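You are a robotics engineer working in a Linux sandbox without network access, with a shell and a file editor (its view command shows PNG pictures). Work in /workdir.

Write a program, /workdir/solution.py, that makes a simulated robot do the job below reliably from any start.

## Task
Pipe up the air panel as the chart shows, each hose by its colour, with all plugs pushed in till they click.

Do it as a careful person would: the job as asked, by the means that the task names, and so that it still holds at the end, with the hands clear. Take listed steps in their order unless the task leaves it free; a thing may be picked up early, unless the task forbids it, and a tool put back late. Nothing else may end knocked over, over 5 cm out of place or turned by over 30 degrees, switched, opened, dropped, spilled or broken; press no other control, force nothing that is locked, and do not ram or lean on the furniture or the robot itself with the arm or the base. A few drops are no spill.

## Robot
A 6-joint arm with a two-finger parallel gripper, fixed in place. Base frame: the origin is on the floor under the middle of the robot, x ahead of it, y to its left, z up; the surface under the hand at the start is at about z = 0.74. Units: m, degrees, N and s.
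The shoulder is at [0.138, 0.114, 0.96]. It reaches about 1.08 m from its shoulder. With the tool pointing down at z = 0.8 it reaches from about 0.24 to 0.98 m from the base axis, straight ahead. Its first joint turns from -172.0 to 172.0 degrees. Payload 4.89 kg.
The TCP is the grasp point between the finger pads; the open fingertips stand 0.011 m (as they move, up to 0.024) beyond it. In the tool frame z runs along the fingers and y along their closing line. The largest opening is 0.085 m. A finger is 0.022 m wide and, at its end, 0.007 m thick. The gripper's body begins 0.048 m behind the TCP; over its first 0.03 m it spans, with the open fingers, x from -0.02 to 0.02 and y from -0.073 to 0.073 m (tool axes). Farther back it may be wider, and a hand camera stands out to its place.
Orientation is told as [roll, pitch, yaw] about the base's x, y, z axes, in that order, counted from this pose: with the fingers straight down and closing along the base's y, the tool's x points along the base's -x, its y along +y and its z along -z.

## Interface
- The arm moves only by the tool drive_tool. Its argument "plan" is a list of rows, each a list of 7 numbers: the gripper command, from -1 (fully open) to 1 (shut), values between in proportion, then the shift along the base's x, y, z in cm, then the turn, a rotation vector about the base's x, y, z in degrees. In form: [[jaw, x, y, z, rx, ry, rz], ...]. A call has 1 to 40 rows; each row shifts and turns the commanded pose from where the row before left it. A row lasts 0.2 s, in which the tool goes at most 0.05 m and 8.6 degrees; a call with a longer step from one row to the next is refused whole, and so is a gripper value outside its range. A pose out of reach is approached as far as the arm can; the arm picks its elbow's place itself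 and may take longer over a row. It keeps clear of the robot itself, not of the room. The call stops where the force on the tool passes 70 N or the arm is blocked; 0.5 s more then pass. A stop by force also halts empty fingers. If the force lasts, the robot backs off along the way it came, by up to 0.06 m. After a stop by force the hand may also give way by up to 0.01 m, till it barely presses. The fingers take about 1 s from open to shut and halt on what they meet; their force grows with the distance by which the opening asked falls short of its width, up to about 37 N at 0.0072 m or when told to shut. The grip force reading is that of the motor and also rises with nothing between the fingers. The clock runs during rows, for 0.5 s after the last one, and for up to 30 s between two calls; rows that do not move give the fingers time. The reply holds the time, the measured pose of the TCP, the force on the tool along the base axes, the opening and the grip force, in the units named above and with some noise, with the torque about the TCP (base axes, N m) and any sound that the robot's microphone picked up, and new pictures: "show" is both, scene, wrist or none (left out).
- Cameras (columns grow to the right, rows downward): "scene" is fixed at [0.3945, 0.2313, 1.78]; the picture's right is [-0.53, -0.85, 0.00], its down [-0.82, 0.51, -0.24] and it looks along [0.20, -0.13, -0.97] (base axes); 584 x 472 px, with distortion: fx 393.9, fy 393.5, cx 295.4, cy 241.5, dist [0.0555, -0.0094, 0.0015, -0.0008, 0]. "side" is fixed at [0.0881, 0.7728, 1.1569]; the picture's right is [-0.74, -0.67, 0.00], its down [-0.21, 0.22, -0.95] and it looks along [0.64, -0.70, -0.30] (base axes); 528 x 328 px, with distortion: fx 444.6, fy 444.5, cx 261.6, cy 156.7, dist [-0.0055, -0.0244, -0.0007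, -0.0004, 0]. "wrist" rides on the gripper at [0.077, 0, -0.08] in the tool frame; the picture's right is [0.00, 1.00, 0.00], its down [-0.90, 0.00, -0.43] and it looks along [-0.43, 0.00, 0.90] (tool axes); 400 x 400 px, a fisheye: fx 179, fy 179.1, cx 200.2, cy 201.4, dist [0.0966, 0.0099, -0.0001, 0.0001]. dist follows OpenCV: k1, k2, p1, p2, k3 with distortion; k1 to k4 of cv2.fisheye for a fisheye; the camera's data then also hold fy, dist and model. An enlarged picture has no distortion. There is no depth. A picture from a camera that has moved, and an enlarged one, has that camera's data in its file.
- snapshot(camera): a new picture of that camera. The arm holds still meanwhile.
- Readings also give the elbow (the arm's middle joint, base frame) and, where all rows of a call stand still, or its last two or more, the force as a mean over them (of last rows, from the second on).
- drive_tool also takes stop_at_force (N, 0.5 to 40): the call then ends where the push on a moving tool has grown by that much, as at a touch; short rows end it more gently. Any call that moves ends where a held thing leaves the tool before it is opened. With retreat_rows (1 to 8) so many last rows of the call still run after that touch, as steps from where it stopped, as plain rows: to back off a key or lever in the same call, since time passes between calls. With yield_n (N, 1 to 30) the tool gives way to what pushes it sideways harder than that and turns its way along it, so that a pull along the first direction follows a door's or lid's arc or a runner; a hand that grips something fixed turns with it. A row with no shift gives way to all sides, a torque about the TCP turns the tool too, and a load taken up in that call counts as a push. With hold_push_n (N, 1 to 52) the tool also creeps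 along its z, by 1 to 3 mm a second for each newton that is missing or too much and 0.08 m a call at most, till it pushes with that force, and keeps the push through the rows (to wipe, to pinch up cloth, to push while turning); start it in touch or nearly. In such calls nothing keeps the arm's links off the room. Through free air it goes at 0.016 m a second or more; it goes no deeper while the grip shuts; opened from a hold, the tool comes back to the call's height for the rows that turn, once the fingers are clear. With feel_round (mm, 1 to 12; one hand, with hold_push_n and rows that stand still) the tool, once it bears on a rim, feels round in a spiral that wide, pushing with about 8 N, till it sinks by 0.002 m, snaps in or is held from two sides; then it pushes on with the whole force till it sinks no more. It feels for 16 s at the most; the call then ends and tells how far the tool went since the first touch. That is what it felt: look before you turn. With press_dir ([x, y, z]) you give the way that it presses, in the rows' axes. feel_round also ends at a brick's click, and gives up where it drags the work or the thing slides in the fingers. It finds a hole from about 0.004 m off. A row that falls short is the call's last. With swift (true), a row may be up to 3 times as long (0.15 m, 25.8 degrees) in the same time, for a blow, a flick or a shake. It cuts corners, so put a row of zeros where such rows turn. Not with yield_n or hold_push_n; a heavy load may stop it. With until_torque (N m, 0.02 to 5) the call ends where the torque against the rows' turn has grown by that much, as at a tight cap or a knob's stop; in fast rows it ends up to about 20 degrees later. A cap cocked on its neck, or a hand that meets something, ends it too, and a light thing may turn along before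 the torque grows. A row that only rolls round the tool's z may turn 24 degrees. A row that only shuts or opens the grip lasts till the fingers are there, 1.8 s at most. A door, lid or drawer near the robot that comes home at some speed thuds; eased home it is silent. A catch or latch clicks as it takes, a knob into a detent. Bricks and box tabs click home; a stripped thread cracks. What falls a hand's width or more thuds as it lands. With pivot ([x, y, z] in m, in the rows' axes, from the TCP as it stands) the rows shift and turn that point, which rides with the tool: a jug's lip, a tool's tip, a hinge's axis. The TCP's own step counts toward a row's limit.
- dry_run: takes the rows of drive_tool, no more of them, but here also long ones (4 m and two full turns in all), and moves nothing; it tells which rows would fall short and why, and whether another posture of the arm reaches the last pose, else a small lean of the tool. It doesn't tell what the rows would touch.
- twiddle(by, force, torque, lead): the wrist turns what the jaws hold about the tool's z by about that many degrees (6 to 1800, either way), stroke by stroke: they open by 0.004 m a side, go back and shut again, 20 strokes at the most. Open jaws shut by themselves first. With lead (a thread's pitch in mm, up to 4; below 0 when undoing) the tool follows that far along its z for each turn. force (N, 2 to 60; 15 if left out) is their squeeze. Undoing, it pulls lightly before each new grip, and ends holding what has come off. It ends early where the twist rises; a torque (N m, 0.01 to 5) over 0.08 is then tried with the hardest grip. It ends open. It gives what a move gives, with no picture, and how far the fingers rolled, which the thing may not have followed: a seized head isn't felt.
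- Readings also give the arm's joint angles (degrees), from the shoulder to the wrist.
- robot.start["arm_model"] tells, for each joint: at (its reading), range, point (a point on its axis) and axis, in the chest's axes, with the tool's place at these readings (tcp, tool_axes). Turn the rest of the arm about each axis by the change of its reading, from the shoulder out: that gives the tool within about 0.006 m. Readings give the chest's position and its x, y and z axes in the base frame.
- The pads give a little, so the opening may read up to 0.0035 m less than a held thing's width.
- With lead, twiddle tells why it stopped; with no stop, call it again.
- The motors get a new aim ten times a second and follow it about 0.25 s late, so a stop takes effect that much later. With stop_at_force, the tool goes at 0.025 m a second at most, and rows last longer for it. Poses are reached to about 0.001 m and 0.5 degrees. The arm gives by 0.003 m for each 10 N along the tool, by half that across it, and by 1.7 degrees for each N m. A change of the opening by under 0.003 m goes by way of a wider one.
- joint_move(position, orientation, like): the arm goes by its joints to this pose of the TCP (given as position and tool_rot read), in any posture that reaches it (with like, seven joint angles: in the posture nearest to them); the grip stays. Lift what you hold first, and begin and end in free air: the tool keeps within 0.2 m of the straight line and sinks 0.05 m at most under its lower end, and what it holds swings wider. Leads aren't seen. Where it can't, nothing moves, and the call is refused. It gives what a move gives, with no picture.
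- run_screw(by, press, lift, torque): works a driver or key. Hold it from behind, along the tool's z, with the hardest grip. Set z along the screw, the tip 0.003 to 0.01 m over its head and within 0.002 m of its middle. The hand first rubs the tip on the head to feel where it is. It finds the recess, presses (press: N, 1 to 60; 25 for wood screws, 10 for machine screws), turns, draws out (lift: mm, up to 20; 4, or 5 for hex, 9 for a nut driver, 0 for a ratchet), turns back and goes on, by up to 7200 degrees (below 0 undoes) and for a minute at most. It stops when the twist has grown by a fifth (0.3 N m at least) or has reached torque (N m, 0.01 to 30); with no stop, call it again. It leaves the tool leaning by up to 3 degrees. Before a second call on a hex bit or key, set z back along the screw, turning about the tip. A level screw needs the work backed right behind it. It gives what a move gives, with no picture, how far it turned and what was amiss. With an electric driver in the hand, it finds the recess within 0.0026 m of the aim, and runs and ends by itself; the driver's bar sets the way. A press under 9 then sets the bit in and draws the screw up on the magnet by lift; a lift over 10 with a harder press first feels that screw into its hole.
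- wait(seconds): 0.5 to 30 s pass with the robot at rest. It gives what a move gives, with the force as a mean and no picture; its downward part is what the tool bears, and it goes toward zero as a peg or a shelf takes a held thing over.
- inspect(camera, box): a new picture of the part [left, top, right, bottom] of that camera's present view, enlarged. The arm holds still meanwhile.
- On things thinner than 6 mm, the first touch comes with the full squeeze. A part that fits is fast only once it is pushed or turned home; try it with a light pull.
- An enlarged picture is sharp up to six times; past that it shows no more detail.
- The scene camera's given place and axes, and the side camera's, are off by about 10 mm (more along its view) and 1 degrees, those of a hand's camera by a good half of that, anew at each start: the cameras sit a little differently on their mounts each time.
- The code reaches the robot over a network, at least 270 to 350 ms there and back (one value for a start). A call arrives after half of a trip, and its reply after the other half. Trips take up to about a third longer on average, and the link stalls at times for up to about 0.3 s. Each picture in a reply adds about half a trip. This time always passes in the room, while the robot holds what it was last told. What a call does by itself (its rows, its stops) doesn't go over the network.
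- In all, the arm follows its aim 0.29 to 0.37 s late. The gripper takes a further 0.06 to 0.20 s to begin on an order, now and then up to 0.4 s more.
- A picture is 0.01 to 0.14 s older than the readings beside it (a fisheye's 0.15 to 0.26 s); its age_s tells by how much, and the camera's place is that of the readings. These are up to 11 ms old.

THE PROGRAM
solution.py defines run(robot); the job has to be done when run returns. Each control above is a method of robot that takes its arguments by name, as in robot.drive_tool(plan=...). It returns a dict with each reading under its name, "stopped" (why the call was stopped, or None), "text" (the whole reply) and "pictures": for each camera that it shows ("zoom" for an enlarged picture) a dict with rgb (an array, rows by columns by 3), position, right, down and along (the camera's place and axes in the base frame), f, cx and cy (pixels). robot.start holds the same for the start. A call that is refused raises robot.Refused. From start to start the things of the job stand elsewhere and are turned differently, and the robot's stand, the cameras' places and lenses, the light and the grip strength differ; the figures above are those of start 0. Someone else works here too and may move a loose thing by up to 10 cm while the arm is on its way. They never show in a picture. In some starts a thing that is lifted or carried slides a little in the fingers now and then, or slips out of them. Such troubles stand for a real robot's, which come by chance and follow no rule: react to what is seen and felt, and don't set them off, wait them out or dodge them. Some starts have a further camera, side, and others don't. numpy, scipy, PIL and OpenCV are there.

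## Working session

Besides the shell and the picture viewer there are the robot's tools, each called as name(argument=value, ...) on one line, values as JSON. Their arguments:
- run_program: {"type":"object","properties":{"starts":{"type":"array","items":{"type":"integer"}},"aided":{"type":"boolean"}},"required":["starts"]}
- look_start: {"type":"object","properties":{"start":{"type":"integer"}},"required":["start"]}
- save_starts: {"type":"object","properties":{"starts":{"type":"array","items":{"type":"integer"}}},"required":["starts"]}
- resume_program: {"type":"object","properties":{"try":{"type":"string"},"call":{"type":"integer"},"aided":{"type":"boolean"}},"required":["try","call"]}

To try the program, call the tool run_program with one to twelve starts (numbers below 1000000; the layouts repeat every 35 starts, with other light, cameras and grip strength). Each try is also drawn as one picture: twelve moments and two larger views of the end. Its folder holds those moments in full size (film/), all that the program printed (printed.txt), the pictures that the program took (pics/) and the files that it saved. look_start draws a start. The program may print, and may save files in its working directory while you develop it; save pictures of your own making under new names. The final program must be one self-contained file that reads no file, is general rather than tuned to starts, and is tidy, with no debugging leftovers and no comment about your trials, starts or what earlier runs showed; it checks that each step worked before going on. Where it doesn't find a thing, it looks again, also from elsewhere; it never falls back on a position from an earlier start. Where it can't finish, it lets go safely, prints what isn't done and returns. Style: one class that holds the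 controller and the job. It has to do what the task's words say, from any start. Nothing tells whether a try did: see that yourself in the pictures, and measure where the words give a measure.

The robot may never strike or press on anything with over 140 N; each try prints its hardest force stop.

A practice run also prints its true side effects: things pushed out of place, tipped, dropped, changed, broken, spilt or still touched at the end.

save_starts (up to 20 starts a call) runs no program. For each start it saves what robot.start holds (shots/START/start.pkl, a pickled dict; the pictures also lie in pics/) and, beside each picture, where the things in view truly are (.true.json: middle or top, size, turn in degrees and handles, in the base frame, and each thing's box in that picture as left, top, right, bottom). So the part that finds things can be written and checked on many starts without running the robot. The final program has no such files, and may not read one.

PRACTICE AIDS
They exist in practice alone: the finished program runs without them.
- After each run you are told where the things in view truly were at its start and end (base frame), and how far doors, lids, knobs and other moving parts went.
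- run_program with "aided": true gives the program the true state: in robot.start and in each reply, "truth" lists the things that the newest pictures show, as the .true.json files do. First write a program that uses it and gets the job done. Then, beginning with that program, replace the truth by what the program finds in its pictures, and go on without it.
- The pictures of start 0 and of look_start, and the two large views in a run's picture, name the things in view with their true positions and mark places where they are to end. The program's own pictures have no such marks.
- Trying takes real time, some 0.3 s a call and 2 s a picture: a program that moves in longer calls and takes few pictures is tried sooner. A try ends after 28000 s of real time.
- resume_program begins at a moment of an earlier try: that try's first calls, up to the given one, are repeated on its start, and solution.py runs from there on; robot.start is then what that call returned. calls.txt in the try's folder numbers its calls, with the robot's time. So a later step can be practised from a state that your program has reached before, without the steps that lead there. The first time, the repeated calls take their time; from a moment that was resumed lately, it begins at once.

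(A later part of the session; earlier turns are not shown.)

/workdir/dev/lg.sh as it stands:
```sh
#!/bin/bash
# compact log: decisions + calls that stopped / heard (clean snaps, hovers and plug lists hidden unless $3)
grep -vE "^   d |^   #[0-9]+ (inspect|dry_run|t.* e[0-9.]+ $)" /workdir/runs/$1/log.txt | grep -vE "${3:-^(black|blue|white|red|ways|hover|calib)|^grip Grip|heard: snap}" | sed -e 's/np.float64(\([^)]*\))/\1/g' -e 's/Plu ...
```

run_program(starts=[0,1,2,3,4,5,6,7,8,9,10,11], aided=true)

```text
start 0: the program ran to its end; ended at 930 s after 327 calls; force stops 0; side effects: none; picture: runs/017_start0/film.png
truly, at the start (base frame, m): black air hose middle [0.699, 0.522, 0.746]; black hose plug middle [0.647, 0.402, 0.747], turned 149.0 degrees; black hose plug middle [0.702, 0.39, 0.747], turned -9.0 degrees; black air hose middle [0.685, 0.45, 0.743]; black hose plug middle [0.66, 0.313, 0.747], turned -3.0 degrees; black hose plug middle [0.717, 0.315, 0.747], turned 7.0 degrees; blue air hose middle [0.727, -0.117, 0.742]; blue hose plug middle [0.658, 0.003, 0.747], turned 5.0 degrees; blue hose plug middle [0.712, 0.021, 0.747], turned -132.0 degrees; white air hose middle [0.584, 0.051, 0.743]; white hose plug middle [0.539, 0.126, 0.747], turned -41.0 degrees; white hose plug middle [0.594, 0.138, 0.747], turned -107.0 degrees; blue air hose middle [0.732, -0.26, 0.743]; blue hose plug middle [0.672, -0.136, 0.747], turned -161.0 degrees; blue hose plug middle [0.726, -0.121, 0.747], turned -174.0 degrees; red air hose middle [0.704, 0.239, 0.746]
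truly, at the end (base frame, m): black air hose middle [0.678, 0.306, 0.769]; black hose plug middle [0.774, 0.141, 0.78], turned 90.0 degrees; black hose plug middle [0.774, 0.47, 0.78], turned 44.0 degrees; black air hose middle [0.651, 0.282, 0.756]; black hose plug middle [0.774, 0.183, 0.78], turned -128.0 degrees; black hose plug middle [0.774, 0.395, 0.78], turned -103.0 degrees; blue air hose middle [0.706, -0.083, 0.774]; blue hose plug middle [0.774, 0.099, 0.78], turned 90.0 degrees; blue hose plug middle [0.774, -0.245, 0.78], turned -95.0 degrees; white air hose middle [0.723, -0.011, 0.769]; white hose plug middle [0.774, 0.057, 0.78], turned -91.0 degrees; white hose plug middle [0.774, -0.065, 0.78], turned -89.0 degrees; blue air hose middle [0.644, -0.069, 0.756]; blue hose plug middle [0.774, 0.015, 0.78], turned 96.0 degrees; blue hose plug middle [0.774, -0.14, 0.78], turned 90.0 degrees; red air hose middle [0.719, 0.262, 0.76]
All hoses are plugged in.

start 1: the program ran to its end; ended at 799 s after 295 calls; force stops 0; side effects: none; picture: runs/017_start1/film.png
truly, at the start (base frame, m): black air hose middle [0.568, 0.541, 0.742]; black hose plug middle [0.536, 0.407, 0.747], turned 6.0 degrees; black hose plug middle [0.592, 0.405, 0.747], turned 8.0 degrees; black air hose middle [0.657, 0.54, 0.742]; black hose plug middle [0.629, 0.405, 0.747], turned 7.0 degrees; black hose plug middle [0.685, 0.404, 0.747], turned 10.0 degrees; blue air hose middle [0.505, -0.045, 0.737]; blue hose plug middle [0.548, 0.087, 0.747], turned 149.0 degrees; blue hose plug middle [0.596, 0.058, 0.747], turned 149.0 degrees; white air hose middle [0.629, 0.169, 0.743]; white hose plug middle [0.596, 0.227, 0.747], turned 13.0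 degrees; white hose plug middle [0.642, 0.259, 0.747], turned -136.0 degrees; blue air hose middle [0.702, 0.023, 0.742]; blue hose plug middle [0.65, 0.152, 0.747], turned 7.0 degrees; blue hose plug middle [0.705, 0.162, 0.747], turned -155.0 degrees; red air hose middle [0.722, 0.382, 0.746]
truly, at the end (base frame, m): black air hose middle [0.669, 0.456, 0.762]; black hose plug middle [0.774, 0.291, 0.78], turned 75.0 degrees; black hose plug middle [0.774, 0.62, 0.78], turned -91.0 degrees; black air hose middle [0.649, 0.439, 0.756]; black hose plug middle [0.774, 0.333, 0.78], turned 80.0 degrees; black hose plug middle [0.774, 0.545, 0.78], turned 85.0 degrees; blue air hose middle [0.65, 0.085, 0.756]; blue hose plug middle [0.774, 0.165, 0.78], turned 88.0 degrees; blue hose plug middle [0.774, 0.01, 0.78], turned 91.0 degrees; white air hose middle [0.702, 0.161, 0.764]; white hose plug middle [0.774, 0.207, 0.78], turned 90.0 degrees; white hose plug middle [0.774, 0.085, 0.78], turned 95.0 degrees; blue air hose middle [0.674, 0.076, 0.763]; blue hose plug middle [0.774, 0.249, 0.78], turned -91.0 degrees; blue hose plug middle [0.774, -0.095, 0.78], turned 85.0 degrees; red air hose middle [0.719, 0.413, 0.758]
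All hoses are plugged in.

start 2: the program ran to its end; ended at 599 s after 217 calls; force stops 0; side effects: none; picture: runs/017_start2/film.png
truly, at the start (base frame, m): black air hose middle [0.607, 0.493, 0.743]; black hose plug middle [0.55, 0.369, 0.747], turned -14.0 degrees; black hose plug middle [0.604, 0.354, 0.747], turned -14.0 degrees; black air hose middle [0.653, 0.583, 0.743]; black hose plug middle [0.655, 0.446, 0.748], turned -55.0 degrees; black hose plug middle [0.709, 0.456, 0.747], turned 18.0 degrees; blue air hose middle [0.629, -0.013, 0.742]; blue hose plug middle [0.615, 0.121, 0.747], turned -155.0 degrees; blue hose plug middle [0.67, 0.122, 0.747], turned -175.0 degrees; white air hose middle [0.58, 0.154, 0.743]; white hose plug middle [0.544, 0.23, 0.747], turned -36.0 degrees; white hose plug middle [0.599, 0.241, 0.747], turned -145.0 degrees; blue air hose middle [0.738, -0.145, 0.742]; blue hose plug middle [0.668, -0.026, 0.747], turned -150.0 degrees; blue hose plug middle [0.721, -0.008, 0.747], turned -152.0 degrees; red air hose middle [0.706, 0.338, 0.746]
truly, at the end (base frame, m): black air hose middle [0.682, 0.398, 0.768]; black hose plug middle [0.774, 0.241, 0.78], turned 95.0 degrees; black hose plug middle [0.774, 0.57, 0.78], turned -90.0 degrees; black air hose middle [0.675, 0.424, 0.762]; black hose plug middle [0.774, 0.283, 0.78], turned 74.0 degrees; black hose plug middle [0.774, 0.495, 0.78], turned -101.0 degrees; blue air hose middle [0.645, 0.026, 0.757]; blue hose plug middle [0.774, 0.115, 0.78], turned -88.0 degrees; blue hose plug middle [0.774, -0.04, 0.78], turned 67.0 degrees; white air hose middle [0.697, 0.1, 0.765]; white hose plug middle [0.774, 0.157, 0.78],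 turned 88.0 degrees; white hose plug middle [0.774, 0.035, 0.78], turned -86.0 degrees; blue air hose middle [0.674, 0.026, 0.761]; blue hose plug middle [0.774, 0.199, 0.78], turned 86.0 degrees; blue hose plug middle [0.774, -0.145, 0.78], turned -91.0 degrees; red air hose middle [0.719, 0.361, 0.757]
All hoses are plugged in.

start 3: the program ran to its end; ended at 713 s after 258 calls; force stops 0; side effects: none; picture: runs/017_start3/film.png
truly, at the start (base frame, m): black air hose middle [0.63, 0.57, 0.743]; black hose plug middle [0.637, 0.43, 0.747], turned 35.0 degrees; black hose plug middle [0.693, 0.447, 0.747], turned -44.0 degrees; black air hose middle [0.692, 0.455, 0.742]; black hose plug middle [0.633, 0.329, 0.747], turned 3.0 degrees; black hose plug middle [0.687, 0.316, 0.747], turned 8.0 degrees; blue air hose middle [0.599, -0.094, 0.742]; blue hose plug middle [0.568, 0.041, 0.747], turned -168.0 degrees; blue hose plug middle [0.624, 0.042, 0.747], turned -169.0 degrees; white air hose middle [0.604, 0.151, 0.743]; white hose plug middle [0.587, 0.237, 0.747], turned -60.0 degrees; white hose plug middle [0.642, 0.23, 0.747], turned -125.0 degrees; blue air hose middle [0.694, -0.212, 0.742]; blue hose plug middle [0.683, -0.074, 0.747], turned -176.0 degrees; blue hose plug middle [0.739, -0.081, 0.747], turned -177.0 degrees; red air hose middle [0.751, 0.249, 0.751]
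truly, at the end (base frame, m): black air hose middle [0.669, 0.305, 0.759]; black hose plug middle [0.772, 0.233, 0.779], turned -100.0 degrees; black hose plug middle [0.774, 0.445, 0.78], turned -80.0 degrees; black air hose middle [0.677, 0.346, 0.761]; black hose plug middle [0.774, 0.191, 0.78], turned 87.0 degrees; black hose plug middle [0.774, 0.52, 0.78], turned 113.0 degrees; blue air hose middle [0.675, -0.023, 0.758]; blue hose plug middle [0.774, 0.149, 0.78], turned 93.0 degrees; blue hose plug middle [0.774, -0.195, 0.78], turned -97.0 degrees; white air hose middle [0.696, 0.045, 0.768]; white hose plug middle [0.774, 0.107, 0.78], turned 90.0 degrees; white hose plug middle [0.774, -0.015, 0.78], turned 50.0 degrees; blue air hose middle [0.643, -0.012, 0.758]; blue hose plug middle [0.774, 0.065, 0.78], turned 85.0 degrees; blue hose plug middle [0.774, -0.09, 0.78], turned -89.0 degrees; red air hose middle [0.719, 0.306, 0.765]
All hoses are plugged in.

start 4: the program ran to its end; ended at 718 s after 258 calls; force stops 0; side effects: none; picture: runs/017_start4/film.png
truly, at the start (base frame, m): black air hose middle [0.554, 0.494, 0.742]; black hose plug middle [0.518, 0.36, 0.747], turned 4.0 degrees; black hose plug middle [0.574, 0.357, 0.747], turned 6.0 degrees; black air hose middle [0.707, 0.596, 0.742]; black hose plug middle [0.659, 0.466, 0.747], turned -1.0 degrees; black hose plug middle [0.714, 0.458, 0.747], turned 1.0 degrees; blue air hose middle [0.478, -0.049, 0.742]; blue hose plug middle [0.507, 0.087, 0.747], turned 157.0 degrees; blue hose plug middle [0.558, 0.064, 0.747], turned 157.0 degrees; white air hose middle [0.524, 0.166, 0.743]; white hose plug middle [0.525, 0.253, 0.747], turned -73.0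 degrees; white hose plug middle [0.578, 0.234, 0.747], turned -139.0 degrees; blue air hose middle [0.596, -0.016, 0.742]; blue hose plug middle [0.657, 0.109, 0.747], turned 154.0 degrees; blue hose plug middle [0.701, 0.074, 0.747], turned 151.0 degrees; red air hose middle [0.661, 0.347, 0.746]
truly, at the end (base frame, m): black air hose middle [0.62, 0.406, 0.76]; black hose plug middle [0.724, 0.241, 0.78], turned -93.0 degrees; black hose plug middle [0.724, 0.57, 0.78], turned -97.0 degrees; black air hose middle [0.623, 0.385, 0.759]; black hose plug middle [0.724, 0.495, 0.78], turned 97.0 degrees; black hose plug middle [0.724, 0.283, 0.78], turned -85.0 degrees; blue air hose middle [0.594, 0.035, 0.756]; blue hose plug middle [0.724, 0.115, 0.78], turned -82.0 degrees; blue hose plug middle [0.724, -0.04, 0.78], turned 99.0 degrees; white air hose middle [0.688, 0.088, 0.768]; white hose plug middle [0.724, 0.157, 0.78], turned -91.0 degrees; white hose plug middle [0.724, 0.035, 0.78], turned -90.0 degrees; blue air hose middle [0.648, 0.028, 0.769]; blue hose plug middle [0.724, -0.145, 0.78], turned 83.0 degrees; blue hose plug middle [0.724, 0.199, 0.78], turned -83.0 degrees; red air hose middle [0.669, 0.363, 0.755]
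All hoses are plugged in.

start 5: the program ran to its end; ended at 735 s after 265 calls; force stops 0; side effects: none; picture: runs/017_start5/film.png
truly, at the start (base frame, m): black air hose middle [0.537, 0.628, 0.742]; black hose plug middle [0.541, 0.49, 0.747], turned 21.0 degrees; black hose plug middle [0.596, 0.503, 0.747], turned 24.0 degrees; black air hose middle [0.637, 0.617, 0.742]; black hose plug middle [0.645, 0.479, 0.747], turned 22.0 degrees; black hose plug middle [0.699, 0.493, 0.747], turned 25.0 degrees; blue air hose middle [0.675, 0.015, 0.742]; blue hose plug middle [0.66, 0.153, 0.747], turned -167.0 degrees; blue hose plug middle [0.716, 0.148, 0.747], turned -32.0 degrees; white air hose middle [0.62, 0.177, 0.743]; white hose plug middle [0.583, 0.256, 0.747], turned -98.0 degrees; white hose plug middle [0.638, 0.262, 0.747], turned -67.0 degrees; blue air hose middle [0.744, -0.062, 0.743]; blue hose plug middle [0.694, 0.068, 0.748], turned 100.0 degrees; blue hose plug middle [0.751, 0.077, 0.747], turned -141.0 degrees; red air hose middle [0.722, 0.381, 0.746]
truly, at the end (base frame, m): black air hose middle [0.67, 0.456, 0.76]; black hose plug middle [0.774, 0.291, 0.78], turned -95.0 degrees; black hose plug middle [0.774, 0.62, 0.78], turned -91.0 degrees; black air hose middle [0.649, 0.438, 0.755]; black hose plug middle [0.774, 0.333, 0.78], turned 94.0 degrees; black hose plug middle [0.774, 0.545, 0.78], turned 102.0 degrees; blue air hose middle [0.662, 0.058, 0.754]; blue hose plug middle [0.774, 0.165, 0.78], turned 91.0 degrees; blue hose plug middle [0.774, 0.01, 0.78], turned 115.0 degrees; white air hose middle [0.72, 0.134, 0.768]; white hose plug middle [0.774, 0.207, 0.78], turned -90.0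 degrees; white hose plug middle [0.774, 0.085, 0.78], turned -92.0 degrees; blue air hose middle [0.674, 0.078, 0.76]; blue hose plug middle [0.774, 0.249, 0.78], turned 106.0 degrees; blue hose plug middle [0.774, -0.095, 0.78], turned -94.0 degrees; red air hose middle [0.719, 0.413, 0.757]
All hoses are plugged in.

start 6: the program ran to its end; ended at 657 s after 241 calls; force stops 0; side effects: none; picture: runs/017_start6/film.png
truly, at the start (base frame, m): black air hose middle [0.605, 0.52, 0.742]; black hose plug middle [0.579, 0.384, 0.747], turned 8.0 degrees; black hose plug middle [0.635, 0.385, 0.747], turned 11.0 degrees; black air hose middle [0.722, 0.434, 0.742]; black hose plug middle [0.685, 0.301, 0.747], turned 4.0 degrees; black hose plug middle [0.741, 0.297, 0.747], turned 6.0 degrees; blue air hose middle [0.638, -0.163, 0.742]; blue hose plug middle [0.601, -0.029, 0.747], turned -163.0 degrees; blue hose plug middle [0.657, -0.025, 0.747], turned -167.0 degrees; white air hose middle [0.643, 0.125, 0.743]; white hose plug middle [0.638, 0.212, 0.747], turned -68.0 degrees; white hose plug middle [0.692, 0.197, 0.747], turned -134.0 degrees; blue air hose middle [0.708, -0.055, 0.742]; blue hose plug middle [0.624, 0.058, 0.747], turned -150.0 degrees; blue hose plug middle [0.677, 0.077, 0.747], turned -156.0 degrees; red air hose middle [0.781, 0.272, 0.746]
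truly, at the end (base frame, m): black air hose middle [0.72, 0.356, 0.761]; black hose plug middle [0.824, 0.191, 0.78], turned 80.0 degrees; black hose plug middle [0.824, 0.52, 0.78], turned -90.0 degrees; black air hose middle [0.699, 0.339, 0.756]; black hose plug middle [0.824, 0.233, 0.78], turned 107.0 degrees; black hose plug middle [0.824, 0.445, 0.78], turned 93.0 degrees; blue air hose middle [0.723, -0.024, 0.765]; blue hose plug middle [0.824, 0.149, 0.78], turned 87.0 degrees; blue hose plug middle [0.824, -0.195, 0.78], turned -91.0 degrees; white air hose middle [0.746, 0.045, 0.767]; white hose plug middle [0.824, 0.107, 0.78], turned 86.0 degrees; white hose plug middle [0.824, -0.015, 0.78], turned -50.0 degrees; blue air hose middle [0.695, -0.023, 0.758]; blue hose plug middle [0.824, 0.065, 0.78], turned -91.0 degrees; blue hose plug middle [0.824, -0.09, 0.78], turned -81.0 degrees; red air hose middle [0.768, 0.312, 0.759]
All hoses are plugged in.

start 7: the program ran to its end; ended at 760 s after 280 calls; force stops 0; side effects: none; picture: runs/017_start7/film.png
truly, at the start (base frame, m): black air hose middle [0.584, 0.475, 0.742]; black hose plug middle [0.579, 0.336, 0.747], turned 18.0 degrees; black hose plug middle [0.634, 0.346, 0.747], turned 19.0 degrees; black air hose middle [0.763, 0.432, 0.742]; black hose plug middle [0.689, 0.315, 0.747], turned -13.0 degrees; black hose plug middle [0.741, 0.295, 0.747], turned -11.0 degrees; blue air hose middle [0.644, -0.045, 0.742]; blue hose plug middle [0.684, 0.082, 0.747], turned 163.0 degrees; blue hose plug middle [0.737, 0.061, 0.747], turned 167.0 degrees; white air hose middle [0.652, 0.15, 0.743]; white hose plug middle [0.615, 0.229, 0.747], turned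 -45.0 degrees; white hose plug middle [0.671, 0.235, 0.747], turned -111.0 degrees; blue air hose middle [0.764, -0.154, 0.742]; blue hose plug middle [0.686, -0.04, 0.747], turned -11.0 degrees; blue hose plug middle [0.738, -0.018, 0.747], turned -150.0 degrees; red air hose middle [0.769, 0.271, 0.746]
truly, at the end (base frame, m): black air hose middle [0.72, 0.356, 0.761]; black hose plug middle [0.824, 0.191, 0.78], turned 99.0 degrees; black hose plug middle [0.824, 0.52, 0.78], turned -90.0 degrees; black air hose middle [0.699, 0.339, 0.756]; black hose plug middle [0.824, 0.233, 0.78], turned 94.0 degrees; black hose plug middle [0.824, 0.445, 0.78], turned 93.0 degrees; blue air hose middle [0.752, -0.022, 0.765]; blue hose plug middle [0.824, -0.195, 0.78], turned -93.0 degrees; blue hose plug middle [0.824, 0.149, 0.78], turned 86.0 degrees; white air hose middle [0.79, 0.038, 0.767]; white hose plug middle [0.824, 0.107, 0.78], turned 106.0 degrees; white hose plug middle [0.824, -0.015, 0.78], turned -90.0 degrees; blue air hose middle [0.694, -0.012, 0.756]; blue hose plug middle [0.824, 0.065, 0.78], turned 92.0 degrees; blue hose plug middle [0.824, -0.09, 0.78], turned 105.0 degrees; red air hose middle [0.766, 0.314, 0.758]
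All hoses are plugged in.

start 8: the program ran to its end; ended at 606 s after 229 calls; force stops 0; side effects: none; picture: runs/017_start8/film.png
truly, at the start (base frame, m): black air hose middle [0.689, 0.528, 0.742]; black hose plug middle [0.658, 0.388, 0.747], turned 0.0 degrees; black hose plug middle [0.714, 0.397, 0.747], turned 33.0 degrees; black air hose middle [0.768, 0.597, 0.742]; black hose plug middle [0.748, 0.47, 0.747], turned 14.0 degrees; black hose plug middle [0.803, 0.454, 0.747], turned -180.0 degrees; blue air hose middle [0.632, -0.044, 0.742]; blue hose plug middle [0.666, 0.091, 0.747], turned 154.0 degrees; blue hose plug middle [0.717, 0.066, 0.747], turned 154.0 degrees; white air hose middle [0.752, 0.222, 0.743]; white hose plug middle [0.694, 0.287, 0.747], turned -12.0 degrees; white hose plug middle [0.745, 0.309, 0.747], turned -29.0 degrees; blue air hose middle [0.81, -0.155, 0.742]; blue hose plug middle [0.785, -0.019, 0.747], turned -171.0 degrees; blue hose plug middle [0.841, -0.02, 0.747], turned -172.0 degrees; red air hose middle [0.807, 0.335, 0.748]
truly, at the end (base frame, m): black air hose middle [0.77, 0.407, 0.76]; black hose plug middle [0.874, 0.241, 0.78], turned -79.0 degrees; black hose plug middle [0.874, 0.57, 0.78], turned -91.0 degrees; black air hose middle [0.75, 0.391, 0.755]; black hose plug middle [0.874, 0.283, 0.78], turned -92.0 degrees; black hose plug middle [0.874, 0.495, 0.78], turned -91.0 degrees; blue air hose middle [0.775, 0.026, 0.758]; blue hose plug middle [0.874, 0.199, 0.78], turned 95.0 degrees; blue hose plug middle [0.874, -0.145, 0.78], turned 96.0 degrees; white air hose middle [0.796, 0.095, 0.768]; white hose plug middle [0.874, 0.157, 0.78], turned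 90.0 degrees; white hose plug middle [0.874, 0.035, 0.78], turned -93.0 degrees; blue air hose middle [0.743, 0.038, 0.758]; blue hose plug middle [0.874, 0.115, 0.78], turned 94.0 degrees; blue hose plug middle [0.874, -0.04, 0.78], turned -91.0 degrees; red air hose middle [0.818, 0.366, 0.763]
All hoses are plugged in.

start 9: the program ran to its end; ended at 1009 s after 348 calls; force stops 0; side effects: none; picture: runs/017_start9/film.png
truly, at the start (base frame, m): black air hose middle [0.612, 0.574, 0.742]; black hose plug middle [0.581, 0.439, 0.747], turned 6.0 degrees; black hose plug middle [0.637, 0.437, 0.747], turned 8.0 degrees; black air hose middle [0.785, 0.561, 0.742]; black hose plug middle [0.71, 0.444, 0.747], turned -14.0 degrees; black hose plug middle [0.762, 0.424, 0.747], turned -12.0 degrees; blue air hose middle [0.654, -0.039, 0.743]; blue hose plug middle [0.617, 0.11, 0.747], turned -100.0 degrees; blue hose plug middle [0.672, 0.079, 0.747], turned 9.0 degrees; white air hose middle [0.669, 0.25, 0.743]; white hose plug middle [0.636, 0.33, 0.747], turned -55.0 degrees; white hose plug middle [0.692, 0.334, 0.747], turned -119.0 degrees; blue air hose middle [0.718, -0.058, 0.743]; blue hose plug middle [0.715, 0.074, 0.747], turned -14.0 degrees; blue hose plug middle [0.771, 0.075, 0.747], turned -12.0 degrees; red air hose middle [0.765, 0.317, 0.749]
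truly, at the end (base frame, m): black air hose middle [0.72, 0.408, 0.759]; black hose plug middle [0.824, 0.241, 0.779], turned -100.0 degrees; black hose plug middle [0.824, 0.57, 0.78], turned -93.0 degrees; black air hose middle [0.7, 0.393, 0.755]; black hose plug middle [0.824, 0.283, 0.78], turned -95.0 degrees; black hose plug middle [0.824, 0.495, 0.78], turned -93.0 degrees; blue air hose middle [0.731, 0.026, 0.769]; blue hose plug middle [0.824, -0.145, 0.78], turned -92.0 degrees; blue hose plug middle [0.824, 0.199, 0.78], turned -58.0 degrees; white air hose middle [0.747, 0.096, 0.764]; white hose plug middle [0.824, 0.157, 0.78], turned 90.0 degrees; white hose plug middle [0.824, 0.035, 0.78], turned 33.0 degrees; blue air hose middle [0.695, 0.05, 0.759]; blue hose plug middle [0.824, 0.115, 0.78], turned 93.0 degrees; blue hose plug middle [0.824, -0.04, 0.78], turned -93.0 degrees; red air hose middle [0.782, 0.344, 0.76]
All hoses are plugged in.

start 10: the program ran to its end; ended at 689 s after 258 calls; force stops 0; side effects: none; picture: runs/017_start10/film.png
truly, at the start (base frame, m): black air hose middle [0.615, 0.512, 0.742]; black hose plug middle [0.618, 0.374, 0.747], turned 21.0 degrees; black hose plug middle [0.673, 0.386, 0.747], turned 23.0 degrees; black air hose middle [0.786, 0.582, 0.742]; black hose plug middle [0.73, 0.458, 0.747], turned -15.0 degrees; black hose plug middle [0.783, 0.441, 0.747], turned -12.0 degrees; blue air hose middle [0.706, -0.187, 0.744]; blue hose plug middle [0.649, -0.078, 0.747], turned -177.0 degrees; blue hose plug middle [0.721, -0.033, 0.747], turned 178.0 degrees; white air hose middle [0.657, 0.212, 0.743]; white hose plug middle [0.66, 0.299, 0.747], turned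 -74.0 degrees; white hose plug middle [0.713, 0.279, 0.747], turned -139.0 degrees; blue air hose middle [0.721, -0.103, 0.742]; blue hose plug middle [0.71, 0.031, 0.747], turned -13.0 degrees; blue hose plug middle [0.766, 0.032, 0.747], turned -137.0 degrees; red air hose middle [0.791, 0.302, 0.75]
truly, at the end (base frame, m): black air hose middle [0.72, 0.407, 0.759]; black hose plug middle [0.824, 0.241, 0.78], turned -94.0 degrees; black hose plug middle [0.824, 0.57, 0.78], turned -90.0 degrees; black air hose middle [0.699, 0.384, 0.756]; black hose plug middle [0.824, 0.283, 0.78], turned 94.0 degrees; black hose plug middle [0.824, 0.495, 0.78], turned -91.0 degrees; blue air hose middle [0.694, 0.03, 0.757]; blue hose plug middle [0.824, 0.115, 0.78], turned -85.0 degrees; blue hose plug middle [0.824, -0.04, 0.78], turned 92.0 degrees; white air hose middle [0.746, 0.095, 0.767]; white hose plug middle [0.824, 0.157, 0.78], turned 89.0 degrees; white hose plug middle [0.824, 0.035, 0.78], turned -91.0 degrees; blue air hose middle [0.725, 0.027, 0.76]; blue hose plug middle [0.824, 0.199, 0.78], turned 87.0 degrees; blue hose plug middle [0.824, -0.145, 0.78], turned 93.0 degrees; red air hose middle [0.768, 0.36, 0.763]
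All hoses are plugged in.

start 11: the program ran to its end; ended at 717 s after 268 calls; force stops 0; side effects: none; picture: runs/017_start11/film.png
truly, at the start (base frame, m): black air hose middle [0.676, 0.546, 0.743]; black hose plug middle [0.629, 0.416, 0.747], turned -8.0 degrees; black hose plug middle [0.691, 0.408, 0.747], turned 6.0 degrees; black air hose middle [0.632, 0.429, 0.742]; black hose plug middle [0.641, 0.291, 0.747], turned 19.0 degrees; black hose plug middle [0.696, 0.305, 0.747], turned 21.0 degrees; blue air hose middle [0.539, -0.235, 0.742]; blue hose plug middle [0.541, -0.097, 0.747], turned 178.0 degrees; blue hose plug middle [0.596, -0.109, 0.747], turned 177.0 degrees; white air hose middle [0.639, 0.139, 0.743]; white hose plug middle [0.627, 0.225, 0.747], turned -80.0 degrees; white hose plug middle [0.682, 0.215, 0.747], turned -176.0 degrees; blue air hose middle [0.69, -0.25, 0.742]; blue hose plug middle [0.66, -0.115, 0.747], turned -169.0 degrees; blue hose plug middle [0.716, -0.114, 0.747], turned -170.0 degrees; red air hose middle [0.726, 0.239, 0.746]
truly, at the end (base frame, m): black air hose middle [0.669, 0.305, 0.762]; black hose plug middle [0.774, 0.141, 0.78], turned 91.0 degrees; black hose plug middle [0.774, 0.47, 0.78], turned 85.0 degrees; black air hose middle [0.649, 0.289, 0.756]; black hose plug middle [0.774, 0.183, 0.78], turned -85.0 degrees; black hose plug middle [0.774, 0.395, 0.78], turned -111.0 degrees; blue air hose middle [0.674, -0.073, 0.761]; blue hose plug middle [0.774, 0.099, 0.78], turned -88.0 degrees; blue hose plug middle [0.774, -0.245, 0.78], turned -102.0 degrees; white air hose middle [0.706, -0.002, 0.773]; white hose plug middle [0.774, -0.065,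 0.78], turned -91.0 degrees; white hose plug middle [0.774, 0.057, 0.78], turned -90.0 degrees; blue air hose middle [0.645, -0.06, 0.755]; blue hose plug middle [0.774, 0.015, 0.78], turned 69.0 degrees; blue hose plug middle [0.774, -0.14, 0.78], turned -92.0 degrees; red air hose middle [0.728, 0.257, 0.76]
All hoses are plugged in.
```

```bash
cd /workdir; for s in 3 0 9; do echo == $s; dev/lg.sh 017_start$s 130; done; grep -lE "leant|pop|thud" runs/01[67]_*/log.txt;  grep -hE "leant|pop|thud|left the tool" runs/01[67]_*/log.txt | cut -c1-260
```

```text
== 3
--> 'black', ([-0.095,  0.178]), -78.0 snp.float32(1.013)) STOP IN
retreat
--> 'black', ([-0.099,  0.047]), -102.0 snp.float32(1.045)) STOP OUT
--> 'red', ([-0.06 , -0.159]), -94.0 snp.float32(0.932)) P
--> 'blue', ([-0.162, -0.237]), 90.0 snp.float32(1.069)) LIFT DOWN
--> 'white', ([-0.144, -0.046]), 84.0 snp.float32(0.978)) VAC
--> 'white', ([-0.161, -0.137]), 90.0 snp.float32(1.014)) 4
--> 'blue', ([-0.104, -0.353]), 84.0 snp.float32(1.068)) None
tug 2 [-0.108 -0.381  0.   ] 82 (0, 0) -> [-0.168 -0.381] plug to [-0.164 -0.353] 0.064
--> 'blue', ([-0.049, -0.361]), 82.0 snp.float32(1.067)) LIFT UP
--> 'blue', ([-0.219, -0.353]), 104.0 snp.float32(0.998)) None
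tug 2 [-0.213 -0.383  0.   ] -81 (0, 0) -> [-0.183 -0.383] plug to [-0.189 -0.353] 0.067
--> 'blue', ([-0.188, -0.353]), 98.0 snp.float32(1.064)) 5
--> 'blue', ([-0.219, -0.244]), 82.0 snp.float32(1.052)) 3
--> 'black', ([-0.17 ,  0.123]), -38.0 snp.float32(1.007)) 1
retreat
--> 'black', ([-0.119,  0.027]), -40.0 snp.float32(0.815)) 2
grip None
--> 'black', ([-0.119,  0.028]), -40.0 snp.float32(0.825)) None
tug 2 [-0.139  0.048  0.   ] -45 (0, 0) -> [-0.179  0.048] plug to [-0.159  0.028] 0.066
   #222 t624.4 n19 p[0.641, 0.331, 0.768] F[1.6, -1.1, -0.2] o0.003 ["stopped in row 4: force
--> 'black', ([-0.121,  0.03 ]), 124.0 snp.float32(0.842)) None
tug 10 [-0.148  0.059  0.   ] -44 (0, 0) -> [-0.188  0.059] plug to [-0.161  0.03 ] 0.066
   #234 t652.4 n19 p[0.634, 0.34, 0.768] F[2.4, -2.4, -0.7] o0.003 ["stopped in row 4: force
--> 'black', ([-0.128,  0.041]), -38.0 snp.float32(0.828)) 2
retreat
All hoses are plugged in.
== 0
--> 'black', ([-0.086,  0.17 ]), -76.0 snp.float32(0.979)) None
tug 2 [-0.091  0.196  0.   ] -78 (0, 0) -> [-0.171  0.156] plug to [-0.166  0.13 ] 0.061
--> 'black', ([-0.069,  0.096]), -90.0 snp.float32(1.038)) STOP IN
--> 'black', ([-0.277,  0.108]), -162.0 snp.float32(1.001)) None
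tug 2 [-0.248  0.119  0.   ] 23 (0, 0) -> [-0.208  0.109] plug to [-0.237  0.098] 0.066
--> 'black', ([-0.241,  0.09 ]), -160.0 snp.float32(1.015)) STOP OUT
   #61 t178.0 n28 p[0.477, 0.293, 0.901] F[0.3, 0.1, -0.4] o0.011 ['out of reach, approached as far as the arm can: row 26 (row 26
   #64 t181.7 n6 p[0.492, 0.301, 0.893] F[1.0, 0.2, 0.7] o0.021 ['out of reach, approached as far as the arm can: row 1 (row 1: jo
--> 'black', ([-0.119,  0.018]), -84.0 snp.float32(0.899)) STOP OUT
retreat
--> 'black', ([-0.121,  0.103]), -72.0 snp.float32(0.973)) None
tug 2 [-0.131  0.132  0.   ] -67 (0, 0) -> [-0.171  0.132] plug to [-0.161  0.103] 0.066
--> 'red', ([-0.128, -0.101]), -90.0 snp.float32(0.865)) P
--> 'blue', ([-0.074, -0.209]), 104.0 snp.float32(1.058)) LIFT DOWN
--> 'white', ([-0.247, -0.101]), 102.0 snp.float32(0.946)) 4
--> 'blue', ([-0.122, -0.363]), 104.0 snp.float32(1.002)) None
tug 2 [-0.115 -0.393  0.   ] -76 (0, 0) -> [-0.155 -0.393] plug to [-0.162 -0.363] 0.066
--> 'blue', ([-0.057, -0.35 ]), 112.0 snp.float32(1.046)) None
tug 2 [-0.047 -0.379  0.   ] -78 (0, 10) -> [-0.147 -0.339] plug to [-0.157 -0.31 ] 0.058
--> 'blue', ([-0.156, -0.31 ]), 110.0 snp.float32(1.008)) LIFT UP
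--> 'blue', ([-0.174, -0.354]), 102.0 snp.float32(1.021)) 5
--> 'blue', ([-0.106, -0.28 ]), 100.0 snp.float32(1.063)) 3
--> 'white', ([-0.143, -0.107]), 130.0 snp.float32(0.932)) None
tug 3 [-0.124 -0.133  0.   ] -57 (0, 0) -> [-0.144 -0.093] plug to [-0.163 -0.067] 0.066
   #230 t668.9 n10 p[0.673, -0.085, 1.038] F[0.4, -0.2, -0.7] o0.010 ['heard: thud']
--> 'white', ([-0.129, -0.116]), 124.0 snp.float32(0.940)) None
tug 2 [-0.114 -0.143  0.   ] -67 (0, 0) -> [-0.164 -0.143] plug to [-0.179 -0.116] 0.065
--> 'white', ([-0.137, -0.12 ]), 126.0 snp.float32(0.971)) None
tug 5 [-0.115 -0.157  0.   ] -60 (0, 0) -> [-0.155 -0.137] plug to [-0.177 -0.1  ] 0.065
--> 'white', ([-0.149, -0.128]), 132.0 snp.float32(0.930)) VAC
--> 'black', ([-0.161,  0.102]), -66.0 snp.float32(0.980)) 1
--> 'black', ([-0.207,  0.035]), -108.0 snp.float32(0.918)) 2
grip None
--> 'black', ([-0.208,  0.035]), -102.0 snp.float32(0.916)) None
tug 3 [-0.198  0.067  0.   ] 78 (0, 0) -> [-0.218  0.037] plug to [-0.228  0.005] 0.066
--> 'black', ([-0.219,  0.015]), -112.0 snp.float32(0.870)) 2
All hoses are plugged in.
== 9
--> 'black', ([-0.072,  0.104]), -112.0 snp.float32(1.051)) STOP IN
--> 'black', ([-0.2  ,  0.118]), -90.0 snp.float32(1.045)) STOP OUT
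--> 'red', ([-0.129, -0.127]), -98.0 snp.float32(0.857)) P
grip None
--> 'red', ([-0.129, -0.127]), -98.0 snp.float32(0.865)) None
tug 4 [-0.123 -0.089  0.   ] 71 (0, 0) -> [-0.163  0.101] plug to [-0.169  0.063] 0.051
--> 'black', ([-0.134,  0.098]), -62.0 snp.float32(0.928)) None
tug 4 [-0.152  0.133  0.   ] -68 (0, 0) -> [-0.222  0.183] plug to [-0.204  0.148] 0.061
--> 'red', ([-0.232,  0.154]), -182.0 snp.float32(1.014)) P
retreat
   #92 t276.3 n19 p[0.816, 0.325, 0.799] F[-0.6, -2.0, 0.3] o0.013 ["stopped in row 16: force
   #95 t283.6 n19 p[0.816, 0.325, 0.800] F[-1.7, -0.1, -0.5] o0.013 ["stopped in row 17: force
   #98 t290.5 n19 p[0.811, 0.325, 0.794] F[-2.7, 0.1, -0.9] o0.013 ["stopped in row 14: force
put back
   #101 t306.5 n20 p[0.641, 0.481, 0.774] F[-0.3, 0.0, 0.2] o0.014 ["stopped in row 19: force
--> 'black', ([-0.301, -0.283]), -80.0 snp.float32(0.786)) None
--> 'red', ([-0.193,  0.149]), 108.0 snp.float32(0.937)) None
tug 7 [-0.176  0.101  0.   ] -82 (0, 0) -> [-0.136  0.161] plug to [-0.153  0.209] 0.061
   #114 t342.4 n16 p[0.658, 0.426, 0.775] F[-0.4, -0.5, -0.1] o0.011 ["stopped in row 15: force
--> 'black', ([-0.3  , -0.225]), -76.0 snp.float32(0.747)) None
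--> 'blue', ([-0.066, -0.253]), 78.0 snp.float32(1.064)) LIFT UP
--> 'blue', ([-0.219, -0.22 ]), 98.0 snp.float32(1.052)) LIFT DOWN
--> 'white', ([-0.145,  0.006]), 90.0 snp.float32(0.993)) VAC
   #165 t499.7 n19 p[0.809, 0.037, 0.797] F[-1.4, -0.1, -1.6] o0.013 ["stopped in row 15: force
--> 'blue', ([-0.102, -0.258]), 54.0 snp.float32(1.043)) None
tug 10 [-0.138 -0.31   0.   ] 54 (0, 0) -> [-0.248 -0.31 ] plug to [-0.209 -0.262] 0.059
--> 'blue', ([-0.263, -0.267]), 122.0 snp.float32(1.060)) None
tug 2 [-0.248 -0.294  0.   ] -68 (0, 0) -> [-0.218 -0.214] plug to [-0.233 -0.187] 0.061
   #192 t580.4 n18 p[0.619, 0.111, 0.777] F[0.8, 0.5, 1.7] o0.002 ["stopped in row 16: force
--> 'white', ([-0.158, -0.157]), 92.0 snp.float32(1.021)) 4
--> 'blue', ([-0.228, -0.191]), 112.0 snp.float32(1.051)) None
tug 11 [-0.206 -0.25   0.   ] -69 (0, 0) -> [-0.146 -0.29 ] plug to [-0.17  -0.232] 0.063
--> 'blue', ([-0.177, -0.245]), 102.0 snp.float32(1.047)) None
tug 5 [-0.171 -0.283  0.   ] -79 (0, 0) -> [-0.201 -0.263] plug to [-0.207 -0.225] 0.066
--> 'blue', ([-0.167, -0.2  ]), 74.0 snp.float32(1.055)) 5
--> 'blue', ([-0.185, -0.234]), 106.0 snp.float32(1.058)) 3
--> 'black', ([-0.297, -0.168]), 90.0 snp.float32(0.773)) None
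--> 'black', ([-0.179,  0.13 ]), -76.0 snp.float32(0.754)) None
tug 6 [-0.188  0.176  0.   ] -81 (0, 0) -> [-0.168  0.206] plug to [-0.159  0.16 ] 0.066
   #280 t820.2 n17 p[0.648, 0.502, 0.776] F[0.7, 0.1, -0.3] o0.010 ["stopped in row 15: force
--> 'red', ([-0.192,  0.145]), 110.0 snp.float32(1.052)) None
tug 9 [-0.174  0.089  0.   ] -75 (0, 0) -> [-0.124  0.109] plug to [-0.145  0.162] 0.059
--> 'red', ([-0.168,  0.15 ]), 94.0 snp.float32(1.057)) P
--> 'black', ([-0.189,  0.1  ]), -86.0 snp.float32(1.019)) 1
--> 'black', ([-0.256,  0.084]), -98.0 snp.float32(1.009)) 2
All hoses are plugged in.
runs/017_start0/log.txt
   #230 t668.9 n10 p[0.6738, -0.0852, 1.0385] r[-0.1, 0.2, 0.2] F[0.4, -0.2, -0.7] o0.0101 e85.8 ['heard: thud']
```

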